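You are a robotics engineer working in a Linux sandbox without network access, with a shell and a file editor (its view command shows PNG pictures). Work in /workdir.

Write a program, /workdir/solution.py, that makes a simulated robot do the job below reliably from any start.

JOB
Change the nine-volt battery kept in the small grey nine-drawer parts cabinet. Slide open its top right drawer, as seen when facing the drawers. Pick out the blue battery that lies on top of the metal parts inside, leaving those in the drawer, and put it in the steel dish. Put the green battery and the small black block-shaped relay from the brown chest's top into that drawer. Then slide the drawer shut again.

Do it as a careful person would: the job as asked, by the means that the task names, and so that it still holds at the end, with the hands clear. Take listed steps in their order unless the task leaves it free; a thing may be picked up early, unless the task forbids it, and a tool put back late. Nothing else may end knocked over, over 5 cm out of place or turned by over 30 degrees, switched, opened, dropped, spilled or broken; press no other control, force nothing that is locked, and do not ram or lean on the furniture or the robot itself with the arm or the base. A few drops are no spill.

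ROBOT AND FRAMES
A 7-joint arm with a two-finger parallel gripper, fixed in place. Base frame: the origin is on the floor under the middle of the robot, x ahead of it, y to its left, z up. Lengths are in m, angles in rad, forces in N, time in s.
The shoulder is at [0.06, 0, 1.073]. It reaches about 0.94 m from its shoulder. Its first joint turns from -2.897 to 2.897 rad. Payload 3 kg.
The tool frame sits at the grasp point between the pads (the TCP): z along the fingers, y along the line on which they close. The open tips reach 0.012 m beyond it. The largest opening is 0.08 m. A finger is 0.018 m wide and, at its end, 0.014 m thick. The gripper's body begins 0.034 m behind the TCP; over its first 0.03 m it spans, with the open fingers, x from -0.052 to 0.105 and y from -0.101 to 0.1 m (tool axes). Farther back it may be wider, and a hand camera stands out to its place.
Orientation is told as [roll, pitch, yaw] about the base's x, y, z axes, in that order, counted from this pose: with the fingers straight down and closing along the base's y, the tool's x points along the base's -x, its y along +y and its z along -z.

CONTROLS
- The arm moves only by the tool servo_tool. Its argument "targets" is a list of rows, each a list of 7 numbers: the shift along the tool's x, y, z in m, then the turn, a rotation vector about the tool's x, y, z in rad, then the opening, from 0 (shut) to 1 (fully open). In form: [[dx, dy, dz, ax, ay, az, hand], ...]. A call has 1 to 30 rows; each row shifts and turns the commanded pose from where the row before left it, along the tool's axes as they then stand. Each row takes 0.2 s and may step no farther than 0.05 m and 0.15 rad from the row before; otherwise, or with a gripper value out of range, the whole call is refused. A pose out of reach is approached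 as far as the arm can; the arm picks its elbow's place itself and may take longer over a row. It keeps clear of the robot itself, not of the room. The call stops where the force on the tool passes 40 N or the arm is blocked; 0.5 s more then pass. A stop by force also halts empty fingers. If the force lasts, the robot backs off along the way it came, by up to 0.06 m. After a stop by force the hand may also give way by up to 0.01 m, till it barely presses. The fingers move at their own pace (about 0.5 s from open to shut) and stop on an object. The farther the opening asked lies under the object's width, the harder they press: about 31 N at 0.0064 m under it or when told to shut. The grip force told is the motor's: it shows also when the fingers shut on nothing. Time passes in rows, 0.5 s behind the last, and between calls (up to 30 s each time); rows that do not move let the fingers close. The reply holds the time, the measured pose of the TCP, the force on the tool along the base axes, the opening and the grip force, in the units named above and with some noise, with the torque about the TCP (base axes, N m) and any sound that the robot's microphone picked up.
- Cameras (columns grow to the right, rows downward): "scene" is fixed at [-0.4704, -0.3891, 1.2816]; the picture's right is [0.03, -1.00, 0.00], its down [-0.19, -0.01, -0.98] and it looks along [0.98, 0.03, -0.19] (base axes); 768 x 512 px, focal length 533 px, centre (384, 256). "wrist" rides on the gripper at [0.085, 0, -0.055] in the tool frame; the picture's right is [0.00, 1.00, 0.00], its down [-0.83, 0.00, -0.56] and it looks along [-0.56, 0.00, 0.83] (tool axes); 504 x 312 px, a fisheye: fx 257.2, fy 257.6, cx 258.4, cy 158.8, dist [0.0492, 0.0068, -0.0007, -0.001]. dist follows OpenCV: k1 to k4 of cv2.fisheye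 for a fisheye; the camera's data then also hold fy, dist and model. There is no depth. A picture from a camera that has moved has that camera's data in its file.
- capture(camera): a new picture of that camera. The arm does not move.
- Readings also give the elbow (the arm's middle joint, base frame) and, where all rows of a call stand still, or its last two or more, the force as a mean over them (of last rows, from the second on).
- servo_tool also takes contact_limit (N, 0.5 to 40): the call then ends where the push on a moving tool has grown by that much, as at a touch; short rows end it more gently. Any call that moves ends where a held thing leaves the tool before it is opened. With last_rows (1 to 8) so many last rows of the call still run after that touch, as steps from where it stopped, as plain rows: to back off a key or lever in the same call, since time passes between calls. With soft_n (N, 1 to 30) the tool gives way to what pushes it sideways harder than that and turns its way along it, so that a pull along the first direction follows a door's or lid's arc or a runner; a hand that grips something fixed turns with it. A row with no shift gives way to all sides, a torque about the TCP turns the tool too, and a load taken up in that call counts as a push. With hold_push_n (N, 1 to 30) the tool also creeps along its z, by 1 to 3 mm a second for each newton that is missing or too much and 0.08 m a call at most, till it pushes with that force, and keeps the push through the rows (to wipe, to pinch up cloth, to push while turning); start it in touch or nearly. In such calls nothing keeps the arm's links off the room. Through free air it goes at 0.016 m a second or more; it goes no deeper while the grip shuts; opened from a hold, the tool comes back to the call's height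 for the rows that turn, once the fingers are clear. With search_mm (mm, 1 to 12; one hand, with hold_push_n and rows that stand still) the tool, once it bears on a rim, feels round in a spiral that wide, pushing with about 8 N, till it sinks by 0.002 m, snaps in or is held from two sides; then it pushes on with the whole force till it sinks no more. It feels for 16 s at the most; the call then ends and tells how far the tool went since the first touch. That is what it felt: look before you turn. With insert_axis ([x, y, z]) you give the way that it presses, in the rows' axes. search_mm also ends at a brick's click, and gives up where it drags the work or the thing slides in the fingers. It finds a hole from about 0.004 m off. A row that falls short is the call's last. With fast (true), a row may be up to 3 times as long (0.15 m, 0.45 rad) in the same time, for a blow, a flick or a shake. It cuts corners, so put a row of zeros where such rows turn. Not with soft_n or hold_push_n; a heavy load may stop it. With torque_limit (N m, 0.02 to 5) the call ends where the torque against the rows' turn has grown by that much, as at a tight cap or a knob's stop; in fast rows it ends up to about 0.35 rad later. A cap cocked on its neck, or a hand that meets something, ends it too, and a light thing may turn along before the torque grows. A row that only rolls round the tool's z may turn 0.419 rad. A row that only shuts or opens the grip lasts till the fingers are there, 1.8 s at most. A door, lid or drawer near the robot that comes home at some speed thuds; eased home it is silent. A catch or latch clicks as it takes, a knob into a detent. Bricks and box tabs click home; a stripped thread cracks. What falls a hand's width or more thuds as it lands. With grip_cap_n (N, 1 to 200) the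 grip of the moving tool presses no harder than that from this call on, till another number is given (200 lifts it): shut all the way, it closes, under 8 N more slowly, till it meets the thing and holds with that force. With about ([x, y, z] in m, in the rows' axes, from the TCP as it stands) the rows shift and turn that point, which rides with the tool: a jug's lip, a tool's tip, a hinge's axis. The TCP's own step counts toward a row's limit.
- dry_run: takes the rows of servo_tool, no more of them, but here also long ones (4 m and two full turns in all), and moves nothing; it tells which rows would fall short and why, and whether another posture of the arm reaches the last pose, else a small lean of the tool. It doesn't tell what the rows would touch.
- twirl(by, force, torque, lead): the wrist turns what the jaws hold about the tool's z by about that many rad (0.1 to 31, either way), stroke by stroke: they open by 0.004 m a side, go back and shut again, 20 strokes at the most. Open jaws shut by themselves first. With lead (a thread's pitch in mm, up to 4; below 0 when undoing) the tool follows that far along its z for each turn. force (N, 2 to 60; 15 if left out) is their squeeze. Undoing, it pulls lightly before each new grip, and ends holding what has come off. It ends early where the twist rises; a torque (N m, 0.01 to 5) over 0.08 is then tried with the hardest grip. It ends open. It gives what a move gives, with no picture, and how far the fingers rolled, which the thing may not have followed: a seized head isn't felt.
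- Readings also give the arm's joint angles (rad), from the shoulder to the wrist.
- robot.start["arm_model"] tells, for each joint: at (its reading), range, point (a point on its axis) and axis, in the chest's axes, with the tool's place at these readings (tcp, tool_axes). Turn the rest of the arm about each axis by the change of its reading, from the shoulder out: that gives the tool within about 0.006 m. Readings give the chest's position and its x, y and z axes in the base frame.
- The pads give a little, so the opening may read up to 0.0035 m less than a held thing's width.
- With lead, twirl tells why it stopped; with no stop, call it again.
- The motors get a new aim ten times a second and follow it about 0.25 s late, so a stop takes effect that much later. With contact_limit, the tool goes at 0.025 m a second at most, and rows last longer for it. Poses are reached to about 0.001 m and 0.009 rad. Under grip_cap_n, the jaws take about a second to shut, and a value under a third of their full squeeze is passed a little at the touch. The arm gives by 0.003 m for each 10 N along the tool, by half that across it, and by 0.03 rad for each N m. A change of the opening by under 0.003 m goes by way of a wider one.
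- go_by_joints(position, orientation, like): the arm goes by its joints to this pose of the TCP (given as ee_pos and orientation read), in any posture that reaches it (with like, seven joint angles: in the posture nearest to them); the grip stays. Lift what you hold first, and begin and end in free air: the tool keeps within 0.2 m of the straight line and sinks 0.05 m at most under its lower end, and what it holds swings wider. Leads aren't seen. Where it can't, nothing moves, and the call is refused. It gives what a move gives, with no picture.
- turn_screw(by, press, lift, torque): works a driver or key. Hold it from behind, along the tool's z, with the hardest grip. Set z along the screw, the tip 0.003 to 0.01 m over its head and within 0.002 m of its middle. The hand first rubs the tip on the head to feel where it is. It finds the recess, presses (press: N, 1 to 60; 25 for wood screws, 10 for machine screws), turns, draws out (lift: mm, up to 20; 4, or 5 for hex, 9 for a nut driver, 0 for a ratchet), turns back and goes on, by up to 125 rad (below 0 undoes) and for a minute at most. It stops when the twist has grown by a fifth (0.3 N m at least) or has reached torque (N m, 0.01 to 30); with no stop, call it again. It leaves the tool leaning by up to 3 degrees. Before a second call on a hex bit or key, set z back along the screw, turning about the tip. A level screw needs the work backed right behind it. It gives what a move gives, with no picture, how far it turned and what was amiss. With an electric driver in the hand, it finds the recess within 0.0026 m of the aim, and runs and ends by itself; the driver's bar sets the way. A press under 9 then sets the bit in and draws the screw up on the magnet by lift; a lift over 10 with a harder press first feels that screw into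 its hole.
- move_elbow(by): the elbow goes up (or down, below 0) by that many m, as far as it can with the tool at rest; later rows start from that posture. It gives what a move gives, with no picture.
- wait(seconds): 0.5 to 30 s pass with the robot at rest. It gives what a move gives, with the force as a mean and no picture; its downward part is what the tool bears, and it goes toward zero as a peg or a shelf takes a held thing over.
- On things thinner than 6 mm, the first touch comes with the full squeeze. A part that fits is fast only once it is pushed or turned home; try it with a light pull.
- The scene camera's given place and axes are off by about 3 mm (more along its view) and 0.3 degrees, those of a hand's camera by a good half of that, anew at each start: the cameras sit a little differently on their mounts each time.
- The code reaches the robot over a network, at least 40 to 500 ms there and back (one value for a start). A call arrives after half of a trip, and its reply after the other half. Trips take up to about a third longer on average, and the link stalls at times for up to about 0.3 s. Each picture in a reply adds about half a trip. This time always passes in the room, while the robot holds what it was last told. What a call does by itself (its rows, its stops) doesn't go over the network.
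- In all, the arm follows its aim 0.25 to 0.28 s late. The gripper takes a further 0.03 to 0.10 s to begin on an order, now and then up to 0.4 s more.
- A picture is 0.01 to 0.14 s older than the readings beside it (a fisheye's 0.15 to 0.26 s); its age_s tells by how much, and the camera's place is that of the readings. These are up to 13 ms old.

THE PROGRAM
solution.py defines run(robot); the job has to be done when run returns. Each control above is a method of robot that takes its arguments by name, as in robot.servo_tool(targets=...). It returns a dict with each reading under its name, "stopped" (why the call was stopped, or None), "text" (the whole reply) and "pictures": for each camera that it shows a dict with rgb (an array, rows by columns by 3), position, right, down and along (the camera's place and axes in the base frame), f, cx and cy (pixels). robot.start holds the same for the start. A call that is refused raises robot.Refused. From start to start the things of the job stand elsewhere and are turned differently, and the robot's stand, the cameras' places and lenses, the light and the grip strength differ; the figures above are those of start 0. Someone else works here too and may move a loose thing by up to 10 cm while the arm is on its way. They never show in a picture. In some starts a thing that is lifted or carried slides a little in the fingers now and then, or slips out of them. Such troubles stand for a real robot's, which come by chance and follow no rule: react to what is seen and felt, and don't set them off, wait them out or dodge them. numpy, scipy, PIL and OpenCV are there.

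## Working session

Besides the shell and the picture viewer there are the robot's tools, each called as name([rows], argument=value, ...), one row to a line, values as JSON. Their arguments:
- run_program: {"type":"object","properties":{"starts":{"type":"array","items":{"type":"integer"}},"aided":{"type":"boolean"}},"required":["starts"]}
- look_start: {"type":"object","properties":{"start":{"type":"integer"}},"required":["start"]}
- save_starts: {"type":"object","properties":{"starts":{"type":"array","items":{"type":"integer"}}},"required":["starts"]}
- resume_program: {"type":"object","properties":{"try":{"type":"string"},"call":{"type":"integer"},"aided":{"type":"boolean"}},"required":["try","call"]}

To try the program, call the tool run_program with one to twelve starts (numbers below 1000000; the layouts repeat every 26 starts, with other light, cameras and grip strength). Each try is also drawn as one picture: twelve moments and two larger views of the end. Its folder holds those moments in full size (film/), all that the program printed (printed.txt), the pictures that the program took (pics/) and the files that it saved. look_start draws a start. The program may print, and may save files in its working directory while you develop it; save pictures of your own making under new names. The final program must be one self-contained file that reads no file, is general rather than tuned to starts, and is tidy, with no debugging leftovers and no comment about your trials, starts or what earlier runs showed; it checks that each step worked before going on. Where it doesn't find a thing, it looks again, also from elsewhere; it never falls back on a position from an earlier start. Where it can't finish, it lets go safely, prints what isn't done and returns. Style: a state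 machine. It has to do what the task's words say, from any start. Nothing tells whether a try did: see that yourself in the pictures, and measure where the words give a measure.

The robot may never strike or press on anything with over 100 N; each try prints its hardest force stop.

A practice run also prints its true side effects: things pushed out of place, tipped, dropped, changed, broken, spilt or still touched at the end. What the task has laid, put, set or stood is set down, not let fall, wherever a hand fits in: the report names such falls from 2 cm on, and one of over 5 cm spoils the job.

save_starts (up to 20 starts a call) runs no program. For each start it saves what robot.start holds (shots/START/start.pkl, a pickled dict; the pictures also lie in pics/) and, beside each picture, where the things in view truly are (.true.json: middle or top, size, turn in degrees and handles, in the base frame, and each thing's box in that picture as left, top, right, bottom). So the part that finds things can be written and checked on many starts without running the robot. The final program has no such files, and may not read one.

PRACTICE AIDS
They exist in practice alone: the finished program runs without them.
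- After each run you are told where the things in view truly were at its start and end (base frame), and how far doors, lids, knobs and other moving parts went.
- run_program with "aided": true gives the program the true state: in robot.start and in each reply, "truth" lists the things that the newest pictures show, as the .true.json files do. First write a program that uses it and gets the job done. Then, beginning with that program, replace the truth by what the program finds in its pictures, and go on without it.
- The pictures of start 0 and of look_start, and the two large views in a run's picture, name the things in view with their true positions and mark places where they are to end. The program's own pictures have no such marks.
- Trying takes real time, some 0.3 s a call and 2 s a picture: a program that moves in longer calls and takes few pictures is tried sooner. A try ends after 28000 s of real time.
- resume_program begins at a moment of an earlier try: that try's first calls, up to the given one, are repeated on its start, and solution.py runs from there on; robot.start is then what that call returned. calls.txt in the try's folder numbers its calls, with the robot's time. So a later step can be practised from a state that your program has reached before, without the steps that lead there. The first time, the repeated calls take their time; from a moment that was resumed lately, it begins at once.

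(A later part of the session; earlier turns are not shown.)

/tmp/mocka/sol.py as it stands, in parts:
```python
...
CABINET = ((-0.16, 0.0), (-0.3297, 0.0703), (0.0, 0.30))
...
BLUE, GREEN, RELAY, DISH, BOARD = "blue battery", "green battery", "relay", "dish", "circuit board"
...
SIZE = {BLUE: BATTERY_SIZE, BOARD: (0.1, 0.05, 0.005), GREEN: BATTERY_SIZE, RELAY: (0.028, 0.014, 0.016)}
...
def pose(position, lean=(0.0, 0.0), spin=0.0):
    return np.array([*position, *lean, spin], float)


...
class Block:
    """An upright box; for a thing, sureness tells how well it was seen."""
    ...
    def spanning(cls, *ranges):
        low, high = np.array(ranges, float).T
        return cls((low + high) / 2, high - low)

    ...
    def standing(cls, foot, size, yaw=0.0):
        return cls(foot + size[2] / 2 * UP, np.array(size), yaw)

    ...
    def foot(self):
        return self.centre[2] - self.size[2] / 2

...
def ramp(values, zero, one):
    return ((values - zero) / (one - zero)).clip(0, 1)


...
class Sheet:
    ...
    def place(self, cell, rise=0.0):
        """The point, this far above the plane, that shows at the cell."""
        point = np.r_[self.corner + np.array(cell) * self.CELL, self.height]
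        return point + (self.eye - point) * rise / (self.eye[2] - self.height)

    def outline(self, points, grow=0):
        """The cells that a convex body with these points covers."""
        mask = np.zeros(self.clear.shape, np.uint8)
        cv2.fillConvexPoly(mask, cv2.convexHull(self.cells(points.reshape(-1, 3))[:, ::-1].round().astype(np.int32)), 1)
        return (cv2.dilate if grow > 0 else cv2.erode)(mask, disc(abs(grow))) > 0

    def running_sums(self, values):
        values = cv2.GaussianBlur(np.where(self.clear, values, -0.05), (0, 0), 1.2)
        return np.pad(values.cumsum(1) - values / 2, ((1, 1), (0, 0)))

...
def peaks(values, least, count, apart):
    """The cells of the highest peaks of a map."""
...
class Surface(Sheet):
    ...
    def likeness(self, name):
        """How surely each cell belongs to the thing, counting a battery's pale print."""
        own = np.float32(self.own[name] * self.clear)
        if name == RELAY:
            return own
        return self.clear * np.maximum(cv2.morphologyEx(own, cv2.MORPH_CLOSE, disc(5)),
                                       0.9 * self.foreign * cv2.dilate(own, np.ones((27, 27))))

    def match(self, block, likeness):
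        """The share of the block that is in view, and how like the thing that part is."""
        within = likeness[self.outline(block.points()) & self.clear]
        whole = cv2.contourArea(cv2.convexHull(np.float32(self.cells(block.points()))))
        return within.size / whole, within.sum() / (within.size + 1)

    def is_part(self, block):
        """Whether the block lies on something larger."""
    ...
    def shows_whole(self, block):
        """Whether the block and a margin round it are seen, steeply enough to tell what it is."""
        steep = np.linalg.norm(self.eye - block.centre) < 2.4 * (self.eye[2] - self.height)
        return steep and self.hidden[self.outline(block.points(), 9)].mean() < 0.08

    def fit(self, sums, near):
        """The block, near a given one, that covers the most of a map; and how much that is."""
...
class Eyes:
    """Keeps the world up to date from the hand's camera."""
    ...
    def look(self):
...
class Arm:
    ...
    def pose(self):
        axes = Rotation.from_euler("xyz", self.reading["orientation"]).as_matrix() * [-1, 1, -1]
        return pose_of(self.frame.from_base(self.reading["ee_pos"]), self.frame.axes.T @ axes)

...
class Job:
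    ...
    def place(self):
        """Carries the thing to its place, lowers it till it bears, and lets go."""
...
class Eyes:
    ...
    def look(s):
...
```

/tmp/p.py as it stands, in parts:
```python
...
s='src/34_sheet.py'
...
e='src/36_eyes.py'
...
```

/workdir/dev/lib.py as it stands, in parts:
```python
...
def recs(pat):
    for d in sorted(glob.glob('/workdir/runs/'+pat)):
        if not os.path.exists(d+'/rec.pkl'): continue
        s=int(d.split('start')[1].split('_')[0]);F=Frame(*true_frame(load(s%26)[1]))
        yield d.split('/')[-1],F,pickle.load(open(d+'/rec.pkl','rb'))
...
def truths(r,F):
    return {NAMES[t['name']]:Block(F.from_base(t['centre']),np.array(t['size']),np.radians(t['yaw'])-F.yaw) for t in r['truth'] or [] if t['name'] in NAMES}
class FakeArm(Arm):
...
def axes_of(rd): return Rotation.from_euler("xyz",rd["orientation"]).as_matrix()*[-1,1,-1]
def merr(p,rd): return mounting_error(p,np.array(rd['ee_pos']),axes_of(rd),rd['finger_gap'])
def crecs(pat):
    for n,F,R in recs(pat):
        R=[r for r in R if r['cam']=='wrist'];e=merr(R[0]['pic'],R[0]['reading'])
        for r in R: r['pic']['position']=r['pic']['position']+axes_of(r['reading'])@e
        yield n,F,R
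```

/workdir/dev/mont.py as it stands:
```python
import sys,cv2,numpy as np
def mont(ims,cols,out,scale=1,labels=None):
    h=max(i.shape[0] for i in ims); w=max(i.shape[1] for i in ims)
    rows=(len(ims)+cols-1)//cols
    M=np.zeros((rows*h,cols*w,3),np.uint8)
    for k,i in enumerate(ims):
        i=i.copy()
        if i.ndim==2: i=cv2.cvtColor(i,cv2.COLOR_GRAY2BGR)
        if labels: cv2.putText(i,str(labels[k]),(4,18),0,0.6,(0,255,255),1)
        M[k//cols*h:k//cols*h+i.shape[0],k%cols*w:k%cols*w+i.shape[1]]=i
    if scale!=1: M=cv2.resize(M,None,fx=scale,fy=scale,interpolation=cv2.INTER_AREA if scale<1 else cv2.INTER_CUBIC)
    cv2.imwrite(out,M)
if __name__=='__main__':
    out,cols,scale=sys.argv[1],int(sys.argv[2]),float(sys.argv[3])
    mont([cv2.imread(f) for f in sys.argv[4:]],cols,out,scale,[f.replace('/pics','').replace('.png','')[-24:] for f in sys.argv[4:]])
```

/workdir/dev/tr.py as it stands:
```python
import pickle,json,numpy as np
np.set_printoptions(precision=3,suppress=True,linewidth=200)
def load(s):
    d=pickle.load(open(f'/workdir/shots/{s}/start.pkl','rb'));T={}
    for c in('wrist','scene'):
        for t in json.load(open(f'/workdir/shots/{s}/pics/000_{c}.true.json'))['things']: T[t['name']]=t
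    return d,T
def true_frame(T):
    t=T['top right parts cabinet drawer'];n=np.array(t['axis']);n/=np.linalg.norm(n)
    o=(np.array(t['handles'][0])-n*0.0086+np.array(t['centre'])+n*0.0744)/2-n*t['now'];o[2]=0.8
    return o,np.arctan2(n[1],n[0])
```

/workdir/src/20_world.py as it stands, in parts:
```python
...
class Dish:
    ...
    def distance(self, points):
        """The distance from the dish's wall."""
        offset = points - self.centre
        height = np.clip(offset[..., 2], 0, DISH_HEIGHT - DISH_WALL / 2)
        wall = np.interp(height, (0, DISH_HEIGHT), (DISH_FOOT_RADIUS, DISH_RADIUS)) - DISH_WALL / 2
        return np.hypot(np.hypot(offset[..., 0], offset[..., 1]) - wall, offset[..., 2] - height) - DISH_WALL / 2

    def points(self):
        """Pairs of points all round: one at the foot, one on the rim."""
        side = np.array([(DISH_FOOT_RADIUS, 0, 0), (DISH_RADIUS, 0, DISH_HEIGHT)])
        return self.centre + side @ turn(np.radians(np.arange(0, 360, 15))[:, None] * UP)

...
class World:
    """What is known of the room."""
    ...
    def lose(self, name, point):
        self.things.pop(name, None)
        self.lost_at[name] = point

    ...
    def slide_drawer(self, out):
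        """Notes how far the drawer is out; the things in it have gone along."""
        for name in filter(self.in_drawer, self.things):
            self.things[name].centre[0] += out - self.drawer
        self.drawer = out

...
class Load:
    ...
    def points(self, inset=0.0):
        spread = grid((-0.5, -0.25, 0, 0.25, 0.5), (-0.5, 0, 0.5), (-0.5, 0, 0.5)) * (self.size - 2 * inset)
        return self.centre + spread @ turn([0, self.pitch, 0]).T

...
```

```bash
cd /workdir && cat dev/lib.py && cat src/30_view.py src/40_arm.py && head -c 1500 runs/043_start423/calls.txt && cat runs/043_start423/pics/007_wrist.json | tr -d ' \n'
```

```text
import os,glob,sys
os.environ['OMP_NUM_THREADS']=os.environ['OPENBLAS_NUM_THREADS']='1'
from tr import *
from mont import mont
for _f in sorted(glob.glob('/workdir/src/*.py')): exec(compile(open(_f).read(),_f,'exec'))
def recs(pat):
    for d in sorted(glob.glob('/workdir/runs/'+pat)):
        if not os.path.exists(d+'/rec.pkl'): continue
        s=int(d.split('start')[1].split('_')[0]);F=Frame(*true_frame(load(s%26)[1]))
        yield d.split('/')[-1],F,pickle.load(open(d+'/rec.pkl','rb'))
def rgbat(v,P): return np.dstack([v.sample(v.rgb[...,k],P) for k in range(3)])
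def u8(a,g=None): return np.clip(a[...,::-1]*(g or 240/np.percentile(a,99.5)),0,255).astype(np.uint8).copy()
NAMES={'blue nine-volt battery':BLUE,'green nine-volt battery':GREEN,'black relay':RELAY,'steel dish':DISH,'small green circuit board':BOARD}
def truths(r,F):
    return {NAMES[t['name']]:Block(F.from_base(t['centre']),np.array(t['size']),np.radians(t['yaw'])-F.yaw) for t in r['truth'] or [] if t['name'] in NAMES}
class FakeArm(Arm):
    def __init__(s,r,F):
        s.reading=r['reading'];s.frame=F;s.load=r['load'] and Load(**r['load']);s.r=r
    def picture(s,c): return s.r['pic']
def axes_of(rd): return Rotation.from_euler("xyz",rd["orientation"]).as_matrix()*[-1,1,-1]
def merr(p,rd): return mounting_error(p,np.array(rd['ee_pos']),axes_of(rd),rd['finger_gap'])
def crecs(pat):
    for n,F,R in recs(pat):
        R=[r for r in R if r['cam']=='wrist'];e=merr(R[0]['pic'],R[0]['reading'])
        for r in R: r['pic']['position']=r['pic']['position']+axes_of(r['reading'])@e
        yield n,F,R


class View:
    """A picture, with its camera told in a frame (in the base frame if none is given)."""

    def __init__(self, picture, frame=None):
        frame = frame or Frame(np.zeros(3), 0.0)
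        self.rgb = np.asarray(picture["rgb"], np.float32)
        self.eye = frame.from_base(picture["position"])
        self.axes = frame.axes.T @ np.array([picture["right"], picture["down"], picture["along"]]).T
        self.focal = np.array([picture["f"], picture.get("fy", picture["f"])])
        self.dist = picture["dist"] if picture.get("model") == "fisheye" else None
        self.middle = np.array([picture["cx"], picture["cy"]]) - 0.5
        self.extent = np.array(self.rgb.shape[1::-1])

    def _bend(self, angle):
        return np.polyval([*self.dist[::-1], 1], angle * angle)

    def project(self, points):
        """The column and row at which each point shows."""
        local = (points - self.eye) @ self.axes
        if self.dist is None:
            scale = 1 / np.maximum(local[..., 2], 1e-3)
        else:
            radius = np.hypot(local[..., 0], local[..., 1]) + 1e-12
            angle = np.minimum(np.arctan2(radius, local[..., 2]), 1.5)
            scale = angle * self._bend(angle) / radius
        return self.middle + self.focal * local[..., :2] * scale[..., None]

    def rays(self):
        """The direction in which each pixel looks."""
        flat = (np.moveaxis(np.indices(self.rgb.shape[:2])[::-1], 0, -1) - self.middle) / self.focal
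        ahead = np.ones(flat.shape[:2])
        if self.dist is not None:
            angle = radius = np.linalg.norm(flat, axis=-1) + 1e-9
            for _ in range(5):
                angle = radius / self._bend(angle)
            ahead = radius / np.tan(angle)
        rays = np.dstack([flat, ahead]) @ self.axes.T
        return rays / np.linalg.norm(rays, axis=-1, keepdims=True)

    def shows(self, points, border=1):
        pixels = self.project(points)
        return ((pixels >= border) & (pixels < self.extent - border)).all(-1)

    def sample(self, image, points, outside=0.0):
        """The values of a one-channel image where the points show."""
        return ndimage.map_coordinates(image, np.moveaxis(self.project(points), -1, 0)[::-1], order=1, cval=outside)

    def colours(self, points):
        return np.stack([self.sample(self.rgb[..., channel], points) for channel in range(3)], -1)


def mounting_error(picture, tcp, axes, gap):
    """How far the hand's camera sits from its given place, in the tool's axes, judged by the black pads' borders."""
    view, spread = View(picture), np.linspace(-0.002, 0.007, 9)
    border, outward = [], []
    for side in (-1, 1):
        y = [side * (gap / 2 + 0.010)]
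        border += [grid([0.0083], y, spread), grid(spread, y, [-0.004])]
        outward += [[(0, side * 0.0005, 0)], [-0.0007 * UP]]
    shade = cv2.GaussianBlur(np.sqrt(view.rgb.mean(2)), (0, 0), 1.0)

    def contrast(errors):
        light, dark = (view.sample(shade, tcp + (border + way * np.array(outward) - errors[:, None, None]) @ axes.T)
                       for way in (1, -1))
        return (light - dark).mean((1, 2))

    starts = grid(*[np.arange(-0.006, 0.0061, 0.001)] * 3)
    return climb(contrast, starts[contrast(starts).argmax()], [0.0005] * 3, 4)[0]


class Arm:
    """The robot's controls and readings, told in the frame that it is given."""

    def __init__(self, robot):
        self.robot, self.reading = robot, robot.start
        self.kinematics = Kinematics(robot.start)
        self.frame = Frame(CHEST_HEIGHT * UP, np.pi)
        self.opening = FULL_GAP
        self.load = None

    @property
    def pose(self):
        axes = Rotation.from_euler("xyz", self.reading["orientation"]).as_matrix() * [-1, 1, -1]
        return pose_of(self.frame.from_base(self.reading["ee_pos"]), self.frame.axes.T @ axes)

    @property
    def joints(self):
        return np.array(self.reading["joint angles"])

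    @property
    def gap(self):
        return self.reading["finger_gap"]

    @property
    def heading(self):
        """The direction from the shoulder to the hand, in the base frame."""
        x, y, _ = self.reading["ee_pos"] - self.kinematics.points[0]
        return np.arctan2(y, x)

    @property
    def mast_room(self):
        """How far before the mast the forearm's axis passes; below zero if it passes behind it."""
        _, _, points, axes = self.kinematics.forward(self.joints[None])
        wrist, left = points[0, 5], np.cross(UP, axes[0, 4])
        return (MAST - wrist) @ left / np.linalg.norm(left) if wrist[0] < 0 < wrist[1] else np.inf

    def is_at(self, goal, tolerance):
        """Whether the hand is at the pose; a radian counts as much as five centimetres."""
        return np.abs((goal - self.pose) * [1, 1, 1, 0.05, 0.05, 0.05]).max() < tolerance

    def follow(self, poses, step=0.035, **limits):
        """Goes through the poses, pausing at each; False if the move was stopped."""
        rows, here = [], self.pose
        for there in poses:
            path = subdivide([here, there], step, 0.13)
            axes = tool_axes(path)
            for a, b, shift in zip(axes, axes[1:], np.diff(path[:, :3], axis=0)):
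                rows.append([*(shift @ a), *turn_vector(a.T @ b)])
            rows.append(np.zeros(6))
            here = there
        return self._send(rows, **limits)

    def shift(self, by, step=0.02, **limits):
        return self.follow([shifted(self.pose, by)], step, **limits)

    def feel(self, goal, force, creep):
        """Goes slowly to the pose, and creeps over the last stretch; True if something was touched."""
        back = self.pose[:3] - goal[:3]
        near = shifted(goal, back * creep / max(np.linalg.norm(back), creep))
        return not (self.follow([near], 0.003, contact_limit=force) and self.follow([goal], 0.001, contact_limit=force))

    def grip(self, gap):
        self.opening = min(gap, FULL_GAP)
        self._send([np.zeros(6)])

    def raise_elbow(self):
        self.reading = self.robot.move_elbow(by=0.3)

    def take_posture(self, joints):
        (tcp,), (axes,), _, _ = self.kinematics.forward(np.array([joints], float))
        orientation = Rotation.from_matrix(axes * [-1, 1, -1]).as_euler("xyz")
        self.reading = self.robot.go_by_joints(position=tcp.tolist(), orientation=orientation.tolist(),
                                               like=list(map(float, joints)))

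    def picture(self, camera):
        return self.robot.capture(camera=camera)["pictures"][camera]

    def _send(self, rows, **limits):
        rows = [[*map(float, row), float(self.opening / FULL_GAP)] for row in rows]
        for first in range(0, len(rows), 30):
            self.reading = self.robot.servo_tool(targets=rows[first:first + 30], **limits)
            if self.reading["stopped"]:
                return False
        return True
1 3.3 s servo_tool
2 3.5 s capture
3 6.5 s servo_tool
4 6.6 s capture
5 8.4 s servo_tool
6 8.6 s capture
7 11.0 s servo_tool
8 11.1 s capture
9 13.5 s servo_tool
10 13.6 s capture
11 17.6 s servo_tool
12 18.6 s move_elbow
13 23.4 s servo_tool
14 26.0 s servo_tool
15 28.3 s servo_tool
16 29.4 s servo_tool
17 30.5 s servo_tool
18 36.3 s servo_tool
19 37.4 s servo_tool
20 38.8 s servo_tool
21 45.3 s servo_tool
22 45.4 s capture
23 46.6 s move_elbow
24 48.7 s servo_tool
25 48.8 s capture
26 50.1 s servo_tool
27 54.8 s servo_tool
28 56.8 s servo_tool
29 57.9 s servo_tool
30 59.7 s servo_tool
31 67.0 s servo_tool
32 67.1 s capture
33 69.6 s servo_tool
34 73.6 s servo_tool
35 77.9 s servo_tool
36 78.9 s servo_tool
37 81.2 s servo_tool
38 81.3 s capture
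39 83.6 s servo_tool
40 83.8 s capture
41 85.2 s servo_tool
42 89.6 s servo_tool
43 91.7 s servo_tool
44 92.7 s servo_tool
45 94.5 s servo_tool
46 101.5 s servo_tool
47 102.4 s servo_tool
48 102.5 s capture
49 104.0 s servo_tool
50 108.0 s servo_tool
51 112.0 s servo_tool
52 113.1 s servo_tool
53 115.1 s servo_tool
54 115.2 s capture
55 116.8 s servo_tool
56 116.9 s capture
57 123.7 s servo_tool
58 123.8 s capture
59 125.0 s move_elbow
60 131.1 s servo_tool
61 137.7 s servo_tool
62 141.6 s servo_tool
63 145.7 s servo_tool
64 146.9 s servo_tool
65 151.5 s servo_tool
66 151.6 s capture
67 152.8 s move_elbow
68 154.9 s servo_tool
69 155.8 s move_elbow
70 160.6 s servo_tool
71 163.0 s servo_tool
72 165.4 s servo_tool
73 166.4 s servo_tool{"position":[0.1017,-0.4677,1.0134],"right":[0.7027,0.7114,-0.0073],"down":[0.5349,-0.5214,0.6648],"along":[0.4692,-0.4711,-0.7469],"f":257.2,"cx":258.4,"cy":158.8,"fy":257.6,"dist":[0.0492,0.0068,-0.0007,-0.001],"model":"fisheye","age_s":0.178}
```

```bash
cd /workdir && cat src/10_geometry.py
```

```text
"""Changes the nine-volt battery kept in the top right drawer of a parts cabinet.

Places are told in the cabinet's frame: its origin lies on the chest's top under the
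middle of that drawer's shut front, x points out of the cabinet, y to the right of
someone who faces the drawers, z up.  A pose of the hand is (x, y, z, lean about x,
lean about y, spin); with no lean and no spin the fingers point down, close along y,
and the hand's camera is on the side away from the cabinet.
"""
import itertools
from collections import Counter
from contextlib import suppress
from dataclasses import dataclass, field, replace
from functools import partial

import cv2
import numpy as np
from scipy import ndimage
from scipy.optimize import least_squares
from scipy.spatial.transform import Rotation

UP = np.array([0.0, 0.0, 1.0])

# The furniture.
DRAWER = "drawer"
CHEST_HEIGHT = 0.80
CHEST_TOP = ((-0.16, 0.278), (-0.78, 0.085))
CABINET = ((-0.16, 0.0), (-0.3297, 0.0703), (0.0, 0.30))
COLUMN_PITCH, ROW_PITCH = 0.1297, 0.0973
DRAWER_HALF_WIDTH, DRAWER_WALL = 0.061, 0.0035
DRAWER_BOTTOM, DRAWER_RIM, DRAWER_TRAVEL = 0.203, 0.290, 0.125
SHUT, OPEN = 0.004, DRAWER_TRAVEL - 0.015
TAB_HEIGHT, TAB_DEPTH, TAB_HALF_WIDTH = 0.251, 0.015, 0.04
METAL_TOP = 0.258
HEADROOM = 0.034

# The loose things.
BLUE, GREEN, RELAY, DISH, BOARD = "blue battery", "green battery", "relay", "dish", "circuit board"
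BATTERY_SIZE = (0.046, 0.026, 0.017)
SIZE = {BLUE: BATTERY_SIZE, BOARD: (0.1, 0.05, 0.005), GREEN: BATTERY_SIZE, RELAY: (0.028, 0.014, 0.016)}
DISH_RADIUS, DISH_FOOT_RADIUS, DISH_HEIGHT, DISH_WALL = 0.045, 0.038, 0.04, 0.004

# The robot; its mast's place is told in the base frame.
MAST = np.array([-0.163, 0.165, 0.0])
FULL_GAP, TIP, FINGER_HALF_WIDTH = 0.08, 0.012, 0.009
RELEASE = 0.005  # how much wider the fingers open to let go
SLIDE = 0.012  # how far a held thing may have slid down in them


def turn(vectors):
    """Rotation matrices of rotation vectors."""
    return Rotation.from_rotvec(vectors).as_matrix()


def turn_vector(matrices):
    return Rotation.from_matrix(matrices).as_rotvec()


def pose(position, lean=(0.0, 0.0), spin=0.0):
    return np.array([*position, *lean, spin], float)


def shifted(poses, by):
    moved = np.array(poses, float)
    moved[..., :3] += by
    return moved


def tool_axes(poses):
    """The tool's axes, as columns, for one pose or a list of poses."""
    lean = poses[..., 3:] * [1, 1, 0]
    return turn(lean) @ turn(poses[..., 5:] * UP) * [1, -1, -1]


def pose_of(position, axes):
    back = -axes[:, 2]
    normal = np.cross(UP, back)
    lean = normal / np.sinc(np.arctan2(np.linalg.norm(normal), back[2]) / np.pi)
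    x = turn(-lean) @ axes[:, 0]
    return pose(position, lean[:2], np.arctan2(x[1], x[0]))


def subdivide(poses, step, swing):
    """The poses with more between them, no farther apart than step and swing."""
    path = [poses[0]]
    for a, b in zip(poses, poses[1:]):
        angle = np.linalg.norm(b[3:5] - a[3:5]) + abs(b[5] - a[5])
        count = int(np.ceil(max(np.linalg.norm(b[:3] - a[:3]) / step, angle / swing)))
        path.extend(np.linspace(a, b, count + 1)[1:])


def grid(*axes):
    """All combinations of the values, one to a row."""
    return np.stack(np.meshgrid(*axes, indexing="ij"), -1).reshape(-1, len(axes)).astype(float)


def climb(score, start, steps, halvings):
    """Pattern search for the best of a score that takes one candidate to a row."""
    best, steps = np.array(start, float), np.array(steps, float)
    moves = grid(*[(0, -1, 1)] * len(best))
    for _ in range(12 * halvings):
        scores = score(best + moves * steps)
        choice = int(np.argmax(scores))
        best += moves[choice] * steps
        if choice == 0:
            halvings -= 1
            steps /= 2
            if halvings == 0:
                break
    return best, float(scores[choice])


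@dataclass
class Frame:
    """An upright frame, told in the robot's base frame."""
    origin: np.ndarray
    yaw: float

    @property
    def axes(self):
        return turn(self.yaw * UP)

    def from_base(self, points):
        return (np.asarray(points) - self.origin) @ self.axes

    def to_base(self, points):
        return np.asarray(points) @ self.axes.T + self.origin


@dataclass
class Block:
    """An upright box; for a thing, sureness tells how well it was seen."""
    centre: np.ndarray
    size: np.ndarray
    yaw: float = 0.0
    sureness: float = 0.7

    @classmethod
    def spanning(cls, *ranges):
        low, high = np.array(ranges, float).T
        return cls((low + high) / 2, high - low)

    @classmethod
    def standing(cls, foot, size, yaw=0.0):
        return cls(foot + size[2] / 2 * UP, np.array(size), yaw)

    @property
    def foot(self):
        return self.centre[2] - self.size[2] / 2

    @property
    def axes(self):
        return turn(self.yaw * UP)

    def points(self):
        return self.centre + (grid(*[(-0.5, 0, 0.5)] * 3) * self.size) @ self.axes.T

    def distance(self, points):
        offset = points - self.centre
        beyond = np.abs(offset @ self.axes if self.yaw else offset) - self.size / 2
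        x, y, z = np.moveaxis(beyond, -1, 0)
        outside = np.maximum(beyond, 0)
        return (np.sqrt(np.einsum("...i,...i", outside, outside))
                + np.minimum(np.maximum(np.maximum(x, y), z), 0))

    def hides(self, eye, points, margin=0.0):
        """Whether the lines of sight from the eye to the points pass through the box."""
        start, run = (eye - self.centre) @ self.axes, (points - eye) @ self.axes + 1e-12
        half = self.size / 2 + margin
        a, b = (-half - start) / run, (half - start) / run
        enter, leave = np.minimum(a, b).max(-1), np.maximum(a, b).min(-1)
        return (enter < leave) & (enter < 1) & (leave > 0)


class Kinematics:
    """The arm's model in the base frame; it works on many postures at once."""

    def __init__(self, start):
        model, chest = start["arm_model"], np.array(start["chest position"])
        chest_axes = np.array(start["chest axes"])
        self.rest = np.array(model["at"])
        self.low, self.high = np.array(model["range"]).T
        self.points = np.array(model["point"]) @ chest_axes + chest
        self.axes = np.array(model["axis"]) @ chest_axes
        self.axes /= np.linalg.norm(self.axes, axis=1, keepdims=True)
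        self.skews = [np.cross(np.eye(3), axis) for axis in self.axes]
        self.tcp = np.array(model["tcp"]) @ chest_axes + chest
        self.tool = turn(turn_vector((np.array(model["tool_axes"]) @ chest_axes).T))

    def forward(self, joints):
        """The TCP, the tool's axes, and a point and the axis of each joint."""
        rotation, shift = np.tile(np.eye(3), (len(joints), 1, 1)), np.zeros((len(joints), 3))
        points, axes = [], []
        for point, axis, skew, angle in zip(self.points, self.axes, self.skews, (joints - self.rest).T):
            points.append(rotation @ point + shift)
            axes.append(rotation @ axis)
            angle = angle[:, None, None]
            rotation = rotation @ (np.eye(3) + np.sin(angle) * skew + (1 - np.cos(angle)) * (skew @ skew))
            shift = points[-1] - rotation @ point
        return rotation @ self.tcp + shift, rotation @ self.tool, np.stack(points, 1), np.stack(axes, 1)

    def solve(self, positions, rotations, seeds, rounds=25):
        """The postures that the least joint motion leads to, and whether they reach."""
        joints = np.array(np.broadcast_to(seeds, (len(positions), 7)))
        for _ in range(rounds):
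            tcp, tool, points, axes = self.forward(joints)
            error = np.c_[positions - tcp, 0.3 * turn_vector(rotations @ tool.transpose(0, 2, 1))]
            if np.abs(error).max() < 3e-4:
                break
            effect = np.concatenate([np.cross(axes, tcp[:, None] - points), 0.3 * axes], 2)
            normal = effect.transpose(0, 2, 1) @ effect + 1e-4 * np.eye(6)
            step = (effect @ np.linalg.solve(normal, error[..., None]))[..., 0]
            step /= np.maximum(1, np.abs(step).max(1, keepdims=True) / 0.25)
            joints = np.clip(joints + step, self.low, self.high)
        return joints, np.linalg.norm(error, axis=1) < 2e-3

    def slack(self, joints):
        """How far the postures are from the nearest end of a joint."""
        return np.minimum(joints - self.low, self.high - joints).min(-1)
```

```bash
cd /workdir && python - <<'E'
import cv2,glob,numpy as np
fs=sorted(glob.glob('runs/043_start423/pics/*wrist.png'))[3:15]
ims=[]
for f in fs:
    im=cv2.imread(f);im=(255*(im/255.)**0.6).astype(np.uint8);cv2.putText(im,f[-13:-10],(4,18),0,0.6,(0,255,255),2);ims.append(im)
cv2.imwrite('dev/m2.png',np.vstack([np.hstack(ims[i:i+3]) for i in range(0,12,3)]))
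E
```

```text
(no output)
```

View /workdir/dev/m2.png

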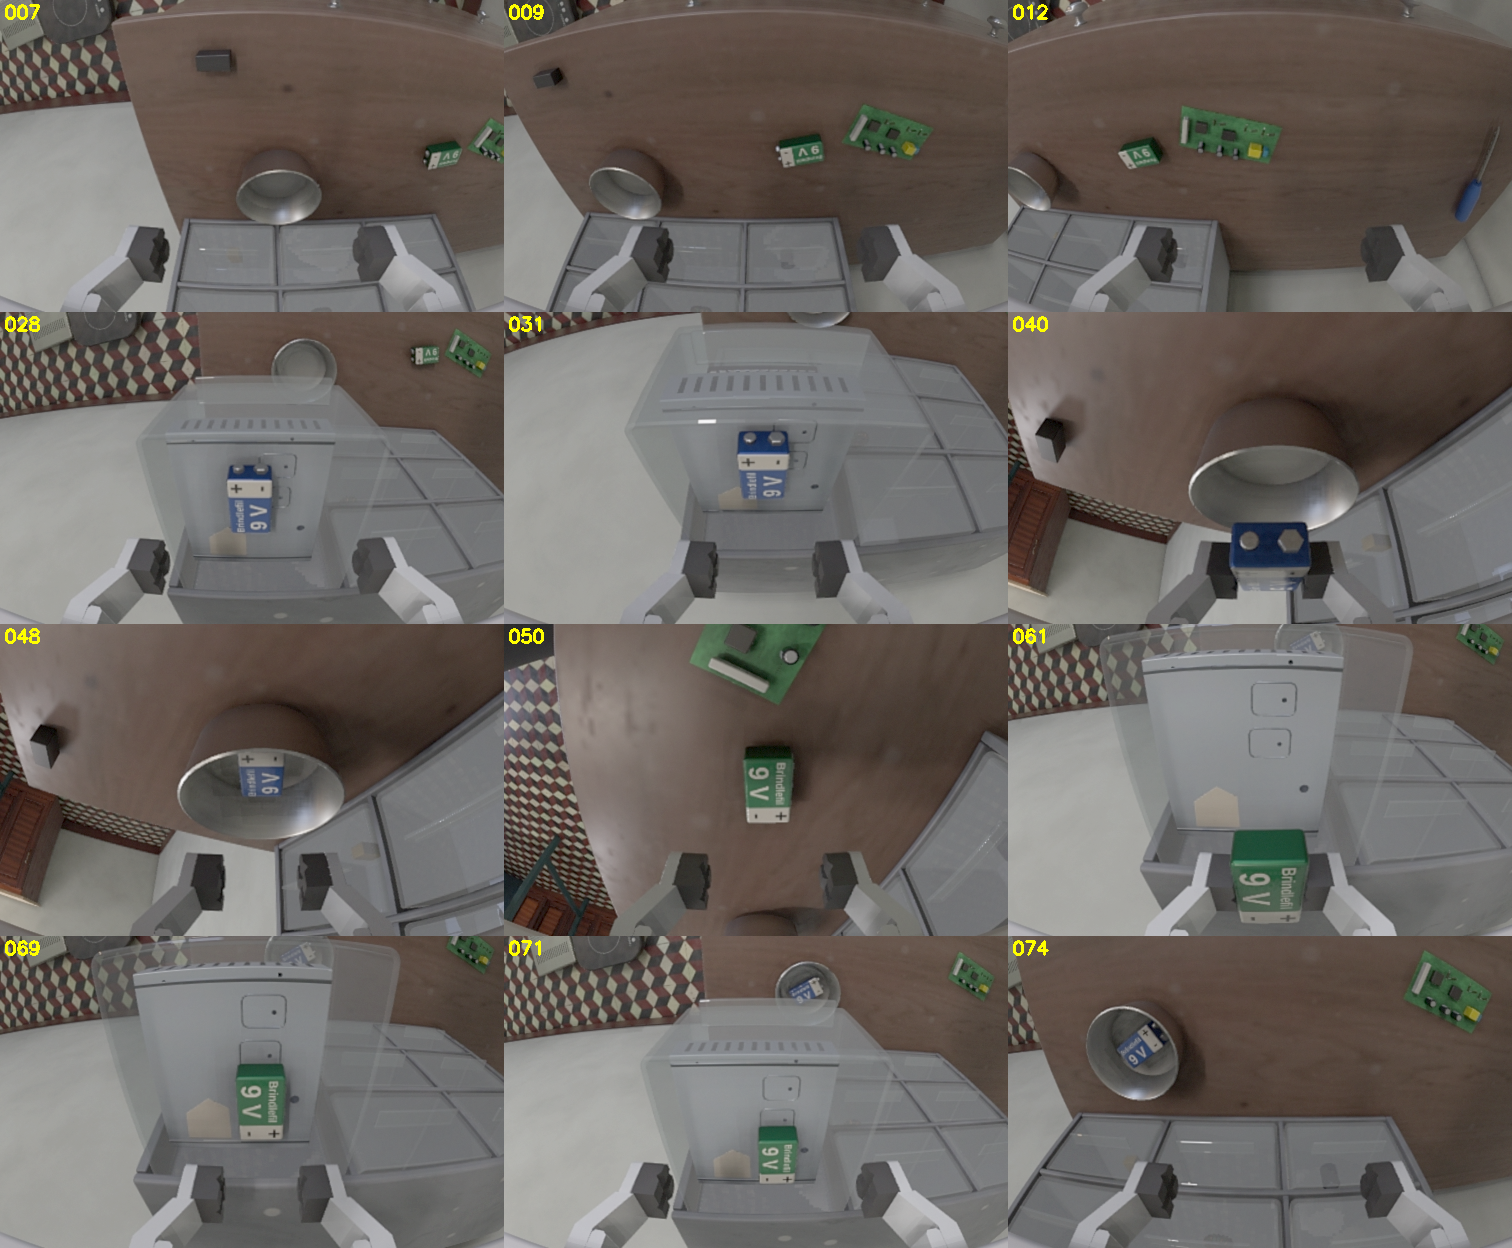

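```bash
cd /workdir && cat > dev/repics.py <<'E'
from lib import *
import json
def pics_of(d):
    for f in sorted(glob.glob(d+'/pics/*wrist.json')):
        p=json.load(open(f));p['rgb']=cv2.imread(f[:-4]+'png')[...,::-1].copy()
        for k in('position','right','down','along'): p[k]=np.array(p[k])
        yield f[-14:-11],p
def reading_of(p,p0,r0,gap):
    C=lambda q:np.array([q['right'],q['down'],q['along']]).T
    R=C(p)@C(p0).T;A=R@axes_of(r0)
    return dict(ee_pos=p['position']+R@(np.array(r0['ee_pos'])-p0['position']),orientation=Rotation.from_matrix(A*[-1,1,-1]).as_euler('xyz'),finger_gap=gap)
if __name__=='__main__':
    n,F,R=next(recs('044_start423'));r0=R[0]
    w=World();e=Eyes(None,w)
    gaps={'031':.04,'040':.025,'048':.03,'050':.046,'061':.025,'069':.03}
    m=merr(r0['pic'],r0['reading'])
    for k,p in list(pics_of('/workdir/runs/043_start423'))[3:19]:
        rd=reading_of(p,r0['pic'],r0['reading'],gaps.get(k,.08));p['position']=p['position']+axes_of(rd)@m
        ld={'040':R[7]['load'],'061':R[10]['load']}.get(k)
        e.arm=FakeArm(dict(reading=rd,load=ld),F);e.picture=lambda:p
        if k=='028': w.slide_drawer(.1245)
        if ld: w.lose(ld['name'],e.arm.pose[:3])
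        e.look()
        print(k,e.arm.pose[:3].round(2),*[f'{n[:5].upper() if n in e.seen else n[:5]}{t.centre[:2].round(3)}' for n,t in w.things.items()],[f'{c.centre[:2].round(2)}{(c.size[:2]*1e3).round()}' for c in w.clutter])
E
cd dev && python repics.py
```

```text
007 [ 0.22 -0.04  0.17] GREEN[ 0.136 -0.261] RELAY[ 0.234 -0.   ] ['[ 0.16 -0.34][74. 54.]']
009 [ 0.22 -0.22  0.17] GREEN[ 0.135 -0.259] RELAY[ 0.234 -0.   ] CIRCU[ 0.154 -0.359] []
012 [ 0.22 -0.4   0.17] GREEN[ 0.135 -0.259] relay[ 0.234 -0.   ] CIRCU[ 0.153 -0.36 ] []
028 [0.09 0.   0.34] GREEN[ 0.135 -0.259] relay[ 0.234 -0.   ] circu[ 0.153 -0.36 ] BLUE [0.063 0.008] []
031 [0.08 0.01 0.33] green[ 0.135 -0.259] relay[ 0.234 -0.   ] circu[ 0.153 -0.36 ] BLUE [0.068 0.008] []
040 [ 0.11 -0.08  0.08] green[ 0.135 -0.259] circu[ 0.153 -0.36 ] ['[ 0.25 -0.02][46. 64.]', '[ 0.05 -0.11][35. 30.]', '[ 0.02 -0.16][8. 8.]', '[ 0.01 -0.13][23. 11.]']
048 [ 0.11 -0.08  0.09] green[ 0.135 -0.259] circu[ 0.153 -0.36 ] BLUE [ 0.091 -0.053] RELAY[ 0.06  -0.106] ['[ 0.25 -0.01][33. 45.]', '[ 0.02 -0.12][28. 19.]']
050 [ 0.14 -0.26  0.08] GREEN[ 0.136 -0.262] circu[ 0.153 -0.36 ] blue [ 0.091 -0.053] RELAY[ 0.06  -0.106] ['[ 0.25 -0.17][82. 46.]', '[ 0.24 -0.28][23. 17.]', '[ 0.25 -0.01][33. 45.]', '[ 0.02 -0.12][28. 19.]']
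061 [ 0.04 -0.01  0.33] circu[ 0.153 -0.36 ] blue [ 0.091 -0.053] relay[ 0.06  -0.106] ['[ 0.25 -0.17][82. 46.]', '[ 0.24 -0.28][23. 17.]', '[ 0.25 -0.01][33. 45.]', '[ 0.02 -0.12][28. 19.]']
069 [ 0.04 -0.01  0.33] circu[ 0.153 -0.36 ] blue [ 0.091 -0.053] relay[ 0.06  -0.106] GREEN[ 0.037 -0.007] ['[ 0.25 -0.17][82. 46.]', '[ 0.24 -0.28][23. 17.]', '[ 0.25 -0.01][33. 45.]', '[ 0.02 -0.12][28. 19.]']
071 [0.09 0.   0.34] circu[ 0.153 -0.36 ] BLUE [ 0.091 -0.053] relay[ 0.06  -0.106] GREEN[ 0.037 -0.007] ['[ 0.25 -0.17][82. 46.]', '[ 0.24 -0.28][23. 17.]', '[ 0.25 -0.01][33. 45.]', '[ 0.02 -0.12][28. 19.]']
074 [ 0.1  -0.18  0.17] CIRCU[ 0.153 -0.36 ] BLUE [ 0.091 -0.05 ] RELAY[ 0.06  -0.095] green[ 0.037 -0.007] ['[ 0.25 -0.17][82. 46.]', '[ 0.24 -0.28][23. 17.]', '[ 0.25 -0.01][33. 45.]']
085 [ 0.22 -0.04  0.17] circu[ 0.153 -0.36 ] BLUE [ 0.091 -0.05 ] green[ 0.037 -0.007] ['[0.23 0.  ][28. 17.]']
100 [0.09 0.   0.33] circu[ 0.153 -0.36 ] BLUE [ 0.091 -0.05 ] GREEN[ 0.039 -0.007] ['[0.23 0.  ][28. 17.]']
104 [ 0.1  -0.18  0.17] CIRCU[ 0.153 -0.36 ] BLUE [ 0.091 -0.05 ] green[ 0.039 -0.007] ['[0.23 0.  ][28. 17.]']
113 [ 0.22 -0.22  0.17] CIRCU[ 0.153 -0.36 ] BLUE [ 0.091 -0.05 ] green[ 0.039 -0.007] RELAY[ 0.234 -0.   ] []
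```

```bash
cd /workdir/dev && cat > ghosts.py <<'E'
from repics import *
rows=[];crops=[]
class Probe(Eyes):
    def find_things(s,surface,names):
        if surface.height: return Eyes.find_things(s,surface,names)
        Eyes.find_things(s,surface,[n for n in names if n!=RELAY])
        like=surface.likeness(RELAY);sums=surface.running_sums(2*like-1)
        red,blue,light=(v-np.median(v[surface.bearing]) for v in(surface.red,surface.blue,surface.light))
        hue=0.5*blue.clip(0)-red
        for cell in peaks(cv2.GaussianBlur(like*surface.bearing,(0,0),6),0.4,10,30):
            g=Block.standing([*surface.place(cell,0.008)[:2],surface.foot[cell]],SIZE[RELAY])
            if Block.spanning(*CABINET).distance(g.centre)<0.012 or g.foot>.002: continue
            b,_=surface.fit(sums,g);share,match=surface.match(b,like)
            if share<.4 or match<.55 or not surface.shows_whole(b): continue
            ins=surface.outline(b.points())&surface.clear
            ring=surface.outline(b.points(),9)&~surface.outline(b.points(),3)&surface.clear&surface.bearing
            true=s.true is not None and np.linalg.norm(s.true-b.centre)<.015
            rows.append((s.tag,true,surface.is_part(b),b.centre[:2].round(3),share,match,ramp(hue,.09,.2)[ins].mean(),np.percentile(hue[ins],80),like[ring].mean(),np.median(light[ins])-np.median(light[ring])))
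        Eyes.find_things(s,surface,[n for n in names if n==RELAY])
n,F,R=next(recs('044_start423'));r0=R[0];w=World();e=Probe(None,w);m=merr(r0['pic'],r0['reading']);e.true=np.array([.234,0,.008])
gaps={'031':.04,'040':.025,'048':.03,'050':.046,'061':.025,'069':.03}
for k,p in list(pics_of('/workdir/runs/043_start423'))[3:]:
    rd=reading_of(p,r0['pic'],r0['reading'],gaps.get(k,.08));p['position']=p['position']+axes_of(rd)@m
    ld={'040':R[7]['load'],'061':R[10]['load']}.get(k);e.arm=FakeArm(dict(reading=rd,load=ld),F);e.picture=lambda:p;e.tag='43_423/'+k
    if k=='028': w.slide_drawer(.1245)
    if ld: w.lose(ld['name'],e.arm.pose[:3])
    e.look()
for n,F,R in crecs('0[1-4]*'):
    if n<'012' or not R[0]['truth']: continue
    w=World();e=Probe(None,w);T={}
    for k,r in enumerate(R):
        T.update(truths(r,F));e.arm=FakeArm(r,F);e.picture=lambda:r['pic'];w.slide_drawer(r['drawer'])
        if k<2: continue
        w.tumbled=r.get('tumbled',set());e.true=T[RELAY].centre if RELAY in T else None;e.tag=f'{n[1:3]}_{n[9:]}/{k}'
        if r['load']: w.lose(r['load']['name'],e.arm.pose[:3])
        e.look()
pickle.dump(rows,open('ghosts.pkl','wb'))
A=np.array([r[4:] for r in rows if r[1]]);print(len(A),'true: share match huem hue80 ring dl');print(np.percentile(A,[0,1,5,50,95,100],0).round(2))
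print('true but part',[r[0] for r in rows if r[1] and r[2]])
for r in rows:
    if not r[1]: print(r[0],'part'*int(r[2]),r[3],np.round(r[4:],2))
E
time python ghosts.py 2>&1 | tail -70
```

```text
211 true: share match huem hue80 ring dl
[[ 0.9   0.63  0.3   0.21  0.   -1.51]
 [ 1.    0.65  0.45  0.22  0.   -1.11]
 [ 1.04  0.71  0.5   0.24  0.   -0.97]
 [ 1.08  0.82  0.73  0.3   0.   -0.38]
 [ 1.11  0.92  0.85  0.36  0.04 -0.22]
 [ 1.15  0.95  0.87  0.38  0.17 -0.11]]
true but part ['43_423/040', '43_423/048']
43_423/009  [ 0.075 -0.098] [ 0.41  0.68  0.   -0.01  0.07 -0.29]
43_423/040  [ 0.058 -0.108] [ 1.02  0.92  0.   -0.02  0.52 -0.16]
43_423/040  [ 0.037 -0.123] [ 1.03  0.81  0.   -0.04  0.48 -0.13]
43_423/040  [ 0.026 -0.136] [ 0.82  0.8   0.   -0.04  0.53 -0.1 ]
43_423/040  [ 0.068 -0.107] [ 0.92  0.96  0.   -0.02  0.49 -0.18]
43_423/040  [ 0.053 -0.101] [ 0.94  0.86  0.   -0.02  0.48 -0.17]
43_423/048  [ 0.06  -0.106] [ 0.98  0.92  0.   -0.06  0.41 -0.24]
43_423/048  [ 0.032 -0.128] [ 0.97  0.86  0.   -0.09  0.41 -0.2 ]
43_423/048  [ 0.027 -0.136] [ 0.88  0.85  0.   -0.09  0.5  -0.14]
43_423/048  [ 0.069 -0.108] [ 0.91  0.96  0.   -0.06  0.43 -0.25]
43_423/048  [ 0.056 -0.1  ] [ 0.87  0.91  0.   -0.06  0.37 -0.28]
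43_423/074  [ 0.06  -0.095] [ 0.67  0.63  0.    0.01  0.08 -0.29]
43_423/132  [ 0.065 -0.096] [ 0.61  0.66  0.   -0.01  0.08 -0.29]
43_423/140  [ 0.063 -0.095] [ 0.61  0.57  0.    0.    0.06 -0.25]
43_423/162  [ 0.061 -0.096] [ 0.67  0.62  0.    0.01  0.08 -0.29]
43_423/188  [ 0.061 -0.096] [ 0.73  0.72  0.    0.01  0.1  -0.32]
12_54/2  [ 0.139 -0.348] [ 0.48  0.63  0.84  0.46  0.25 -0.14]
12_55/2  [ 0.139 -0.346] [ 0.43  0.6   0.85  0.47  0.09 -0.11]
18_123/2  [ 0.069 -0.187] [ 0.55  0.71  0.   -0.02  0.21 -0.15]
18_123/5  [ 0.012 -0.148] [ 0.42  0.7   0.   -0.04  0.29 -0.12]
29_1098/8  [ 0.121 -0.017] [0.69 0.63 0.62 0.17 0.11 0.01]
29_1098/9  [ 0.125 -0.019] [ 0.61  0.6   0.6   0.17  0.13 -0.  ]
29_1098/22  [ 0.125 -0.02 ] [0.59 0.67 0.67 0.18 0.15 0.01]
31_54/2  [ 0.138 -0.349] [ 0.47  0.61  0.83  0.43  0.16 -0.11]
31_84/12  [ 0.182 -0.031] [ 0.7   0.74  0.74  0.19  0.11 -0.13]
31_84/23  [ 0.182 -0.03 ] [ 0.65  0.75  0.75  0.19  0.13 -0.11]
31_84/23  [ 0.18  -0.026] [ 0.68  0.74  0.73  0.19  0.11 -0.09]
44_423/9  [ 0.066 -0.106] [ 0.75  0.74  0.61  0.22  0.25 -0.2 ]
real	1m53.244s
user	1m49.959s
sys	0m7.739s
```

```bash
cd /workdir && cat runs/043_start425/printed.txt && cat dev/show.py && awk '{printf "%s:%.1f%s ", $1, $2-p, ($4=="servo_tool"?"":substr($4,1,1)); p=$2}' runs/043_start425/calls.txt; echo; ls runs/043_start425/pics | grep -c wrist.png; python - <<'E'
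import cv2,glob,numpy as np
fs=sorted(glob.glob('/workdir/runs/043_start425/pics/*wrist.png'))[1:]
calls=[l.split()[0] for l in open('/workdir/runs/043_start425/calls.txt') if 'capture' in l]
ims=[]
for f,c in list(zip(fs,calls))[8:]:
    im=cv2.resize(cv2.imread(f),(336,208));im=(255*(im/255.)**0.7).astype(np.uint8);cv2.putText(im,c,(4,18),0,0.6,(0,255,255),2);ims.append(im)
while len(ims)%4: ims.append(ims[0]*0)
cv2.imwrite('/workdir/dev/m2.png',np.vstack([np.hstack(ims[i:i+4]) for i in range(0,len(ims),4)]))
E
```

```text
Setback: the fingers didn't get hold of the green battery.
The green battery slipped out of the fingers.
The relay slipped out of the fingers.
Done.
def run(robot):
    print([l for l in robot.start["text"].split("\n") if l[:5] not in ("chest","joint","elbow","torqu")])
1:3.8 2:0.0c 3:3.2 4:0.1c 5:1.7 6:0.0c 7:2.4 8:0.0c 9:2.3 10:0.1c 11:3.9 12:0.9m 13:4.5 14:2.6 15:2.1 16:1.0 17:1.0 18:5.7 19:1.2 20:1.2 21:6.0 22:0.0c 23:1.1m 24:1.4 25:0.1c 26:1.2 27:4.6 28:2.2 29:0.9 30:1.6 31:7.3 32:0.1c 33:2.0 34:3.9 35:4.0 36:1.3 37:2.2 38:0.0c 39:3.5 40:0.0c 41:1.4 42:4.4 43:2.4 44:0.8 45:0.8 46:1.7 47:3.7 48:0.0c 49:1.1m 50:3.7 51:0.0c 52:1.2 53:4.6 54:2.2 55:0.9 56:2.2 57:0.8 58:0.0c 59:1.9 60:0.0c 61:1.4 62:4.4 63:2.2 64:1.0 65:1.5 66:4.9 67:0.1c 68:1.2 69:3.8 70:3.5 71:1.0 72:1.9 73:0.1c 74:1.3 75:0.1c 76:5.3 77:0.0c 78:1.2 79:4.4 80:2.2 81:1.0 82:1.8 83:6.8 84:1.1 85:0.8 86:0.0c 87:4.9 88:0.1c 89:1.7 90:0.1c 91:1.2 92:4.2 93:3.6 94:1.8 95:1.7 96:1.4 97:0.1c 98:2.1 99:0.1c 100:1.4 101:4.5 102:2.0 103:1.0 104:1.8 105:6.5 106:0.0c 107:1.3 108:4.0 109:3.8 110:1.3 111:2.0 112:0.1c 113:1.1 114:0.1c 115:3.0 116:6.6 117:3.6 118:3.2 119:1.2 120:3.0 121:0.0c 
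28
```

View /workdir/dev/m2.png

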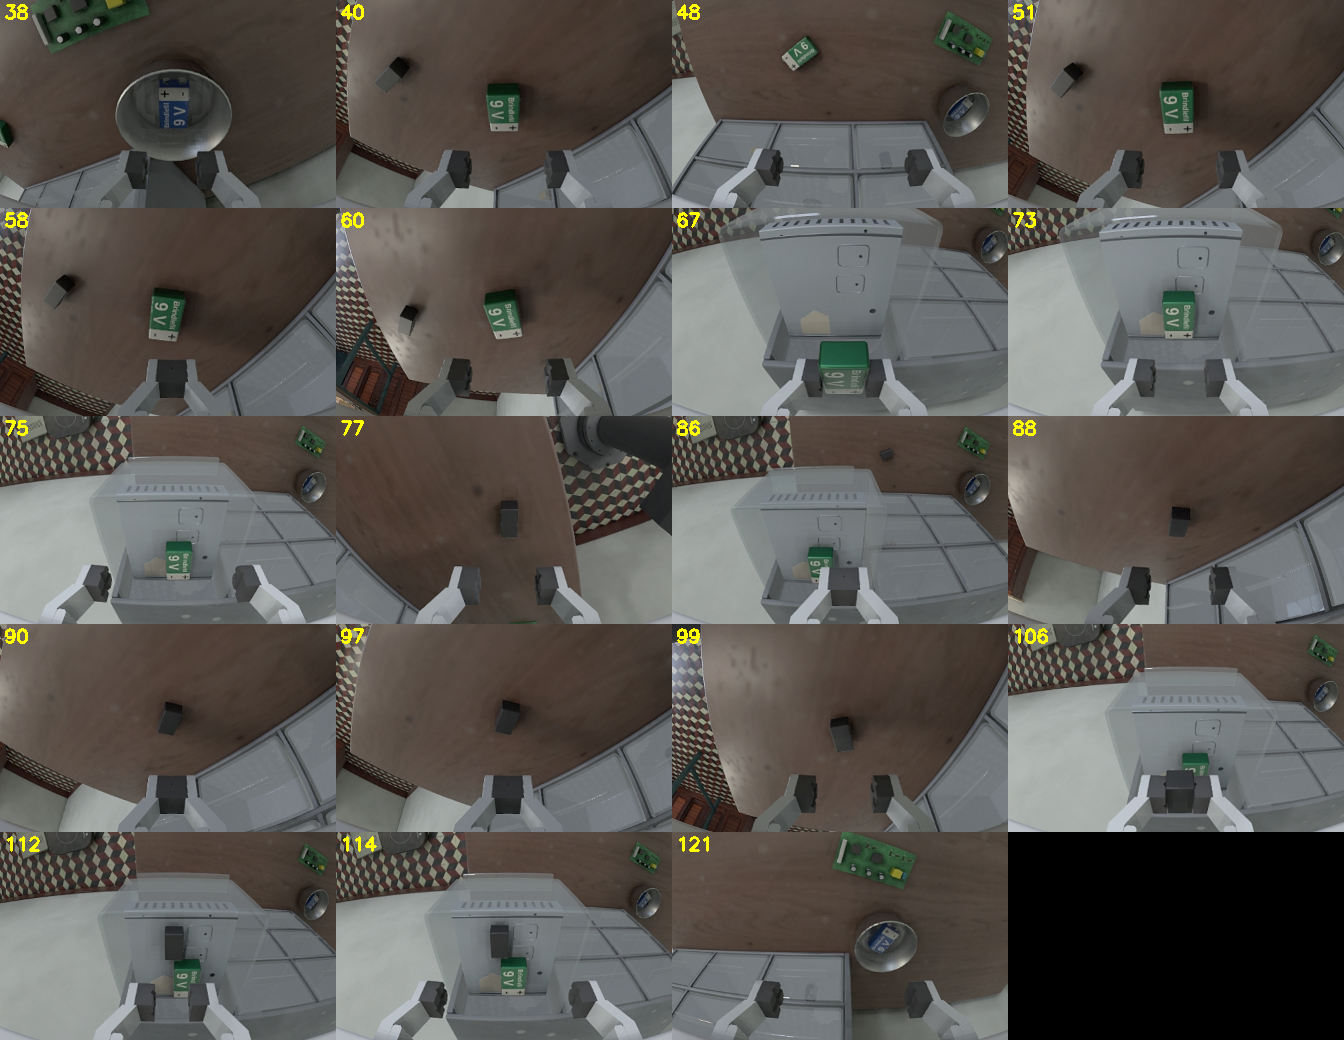

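```bash
cd /workdir && cp dev/show.py solution.py
```

```text
(no output)
```

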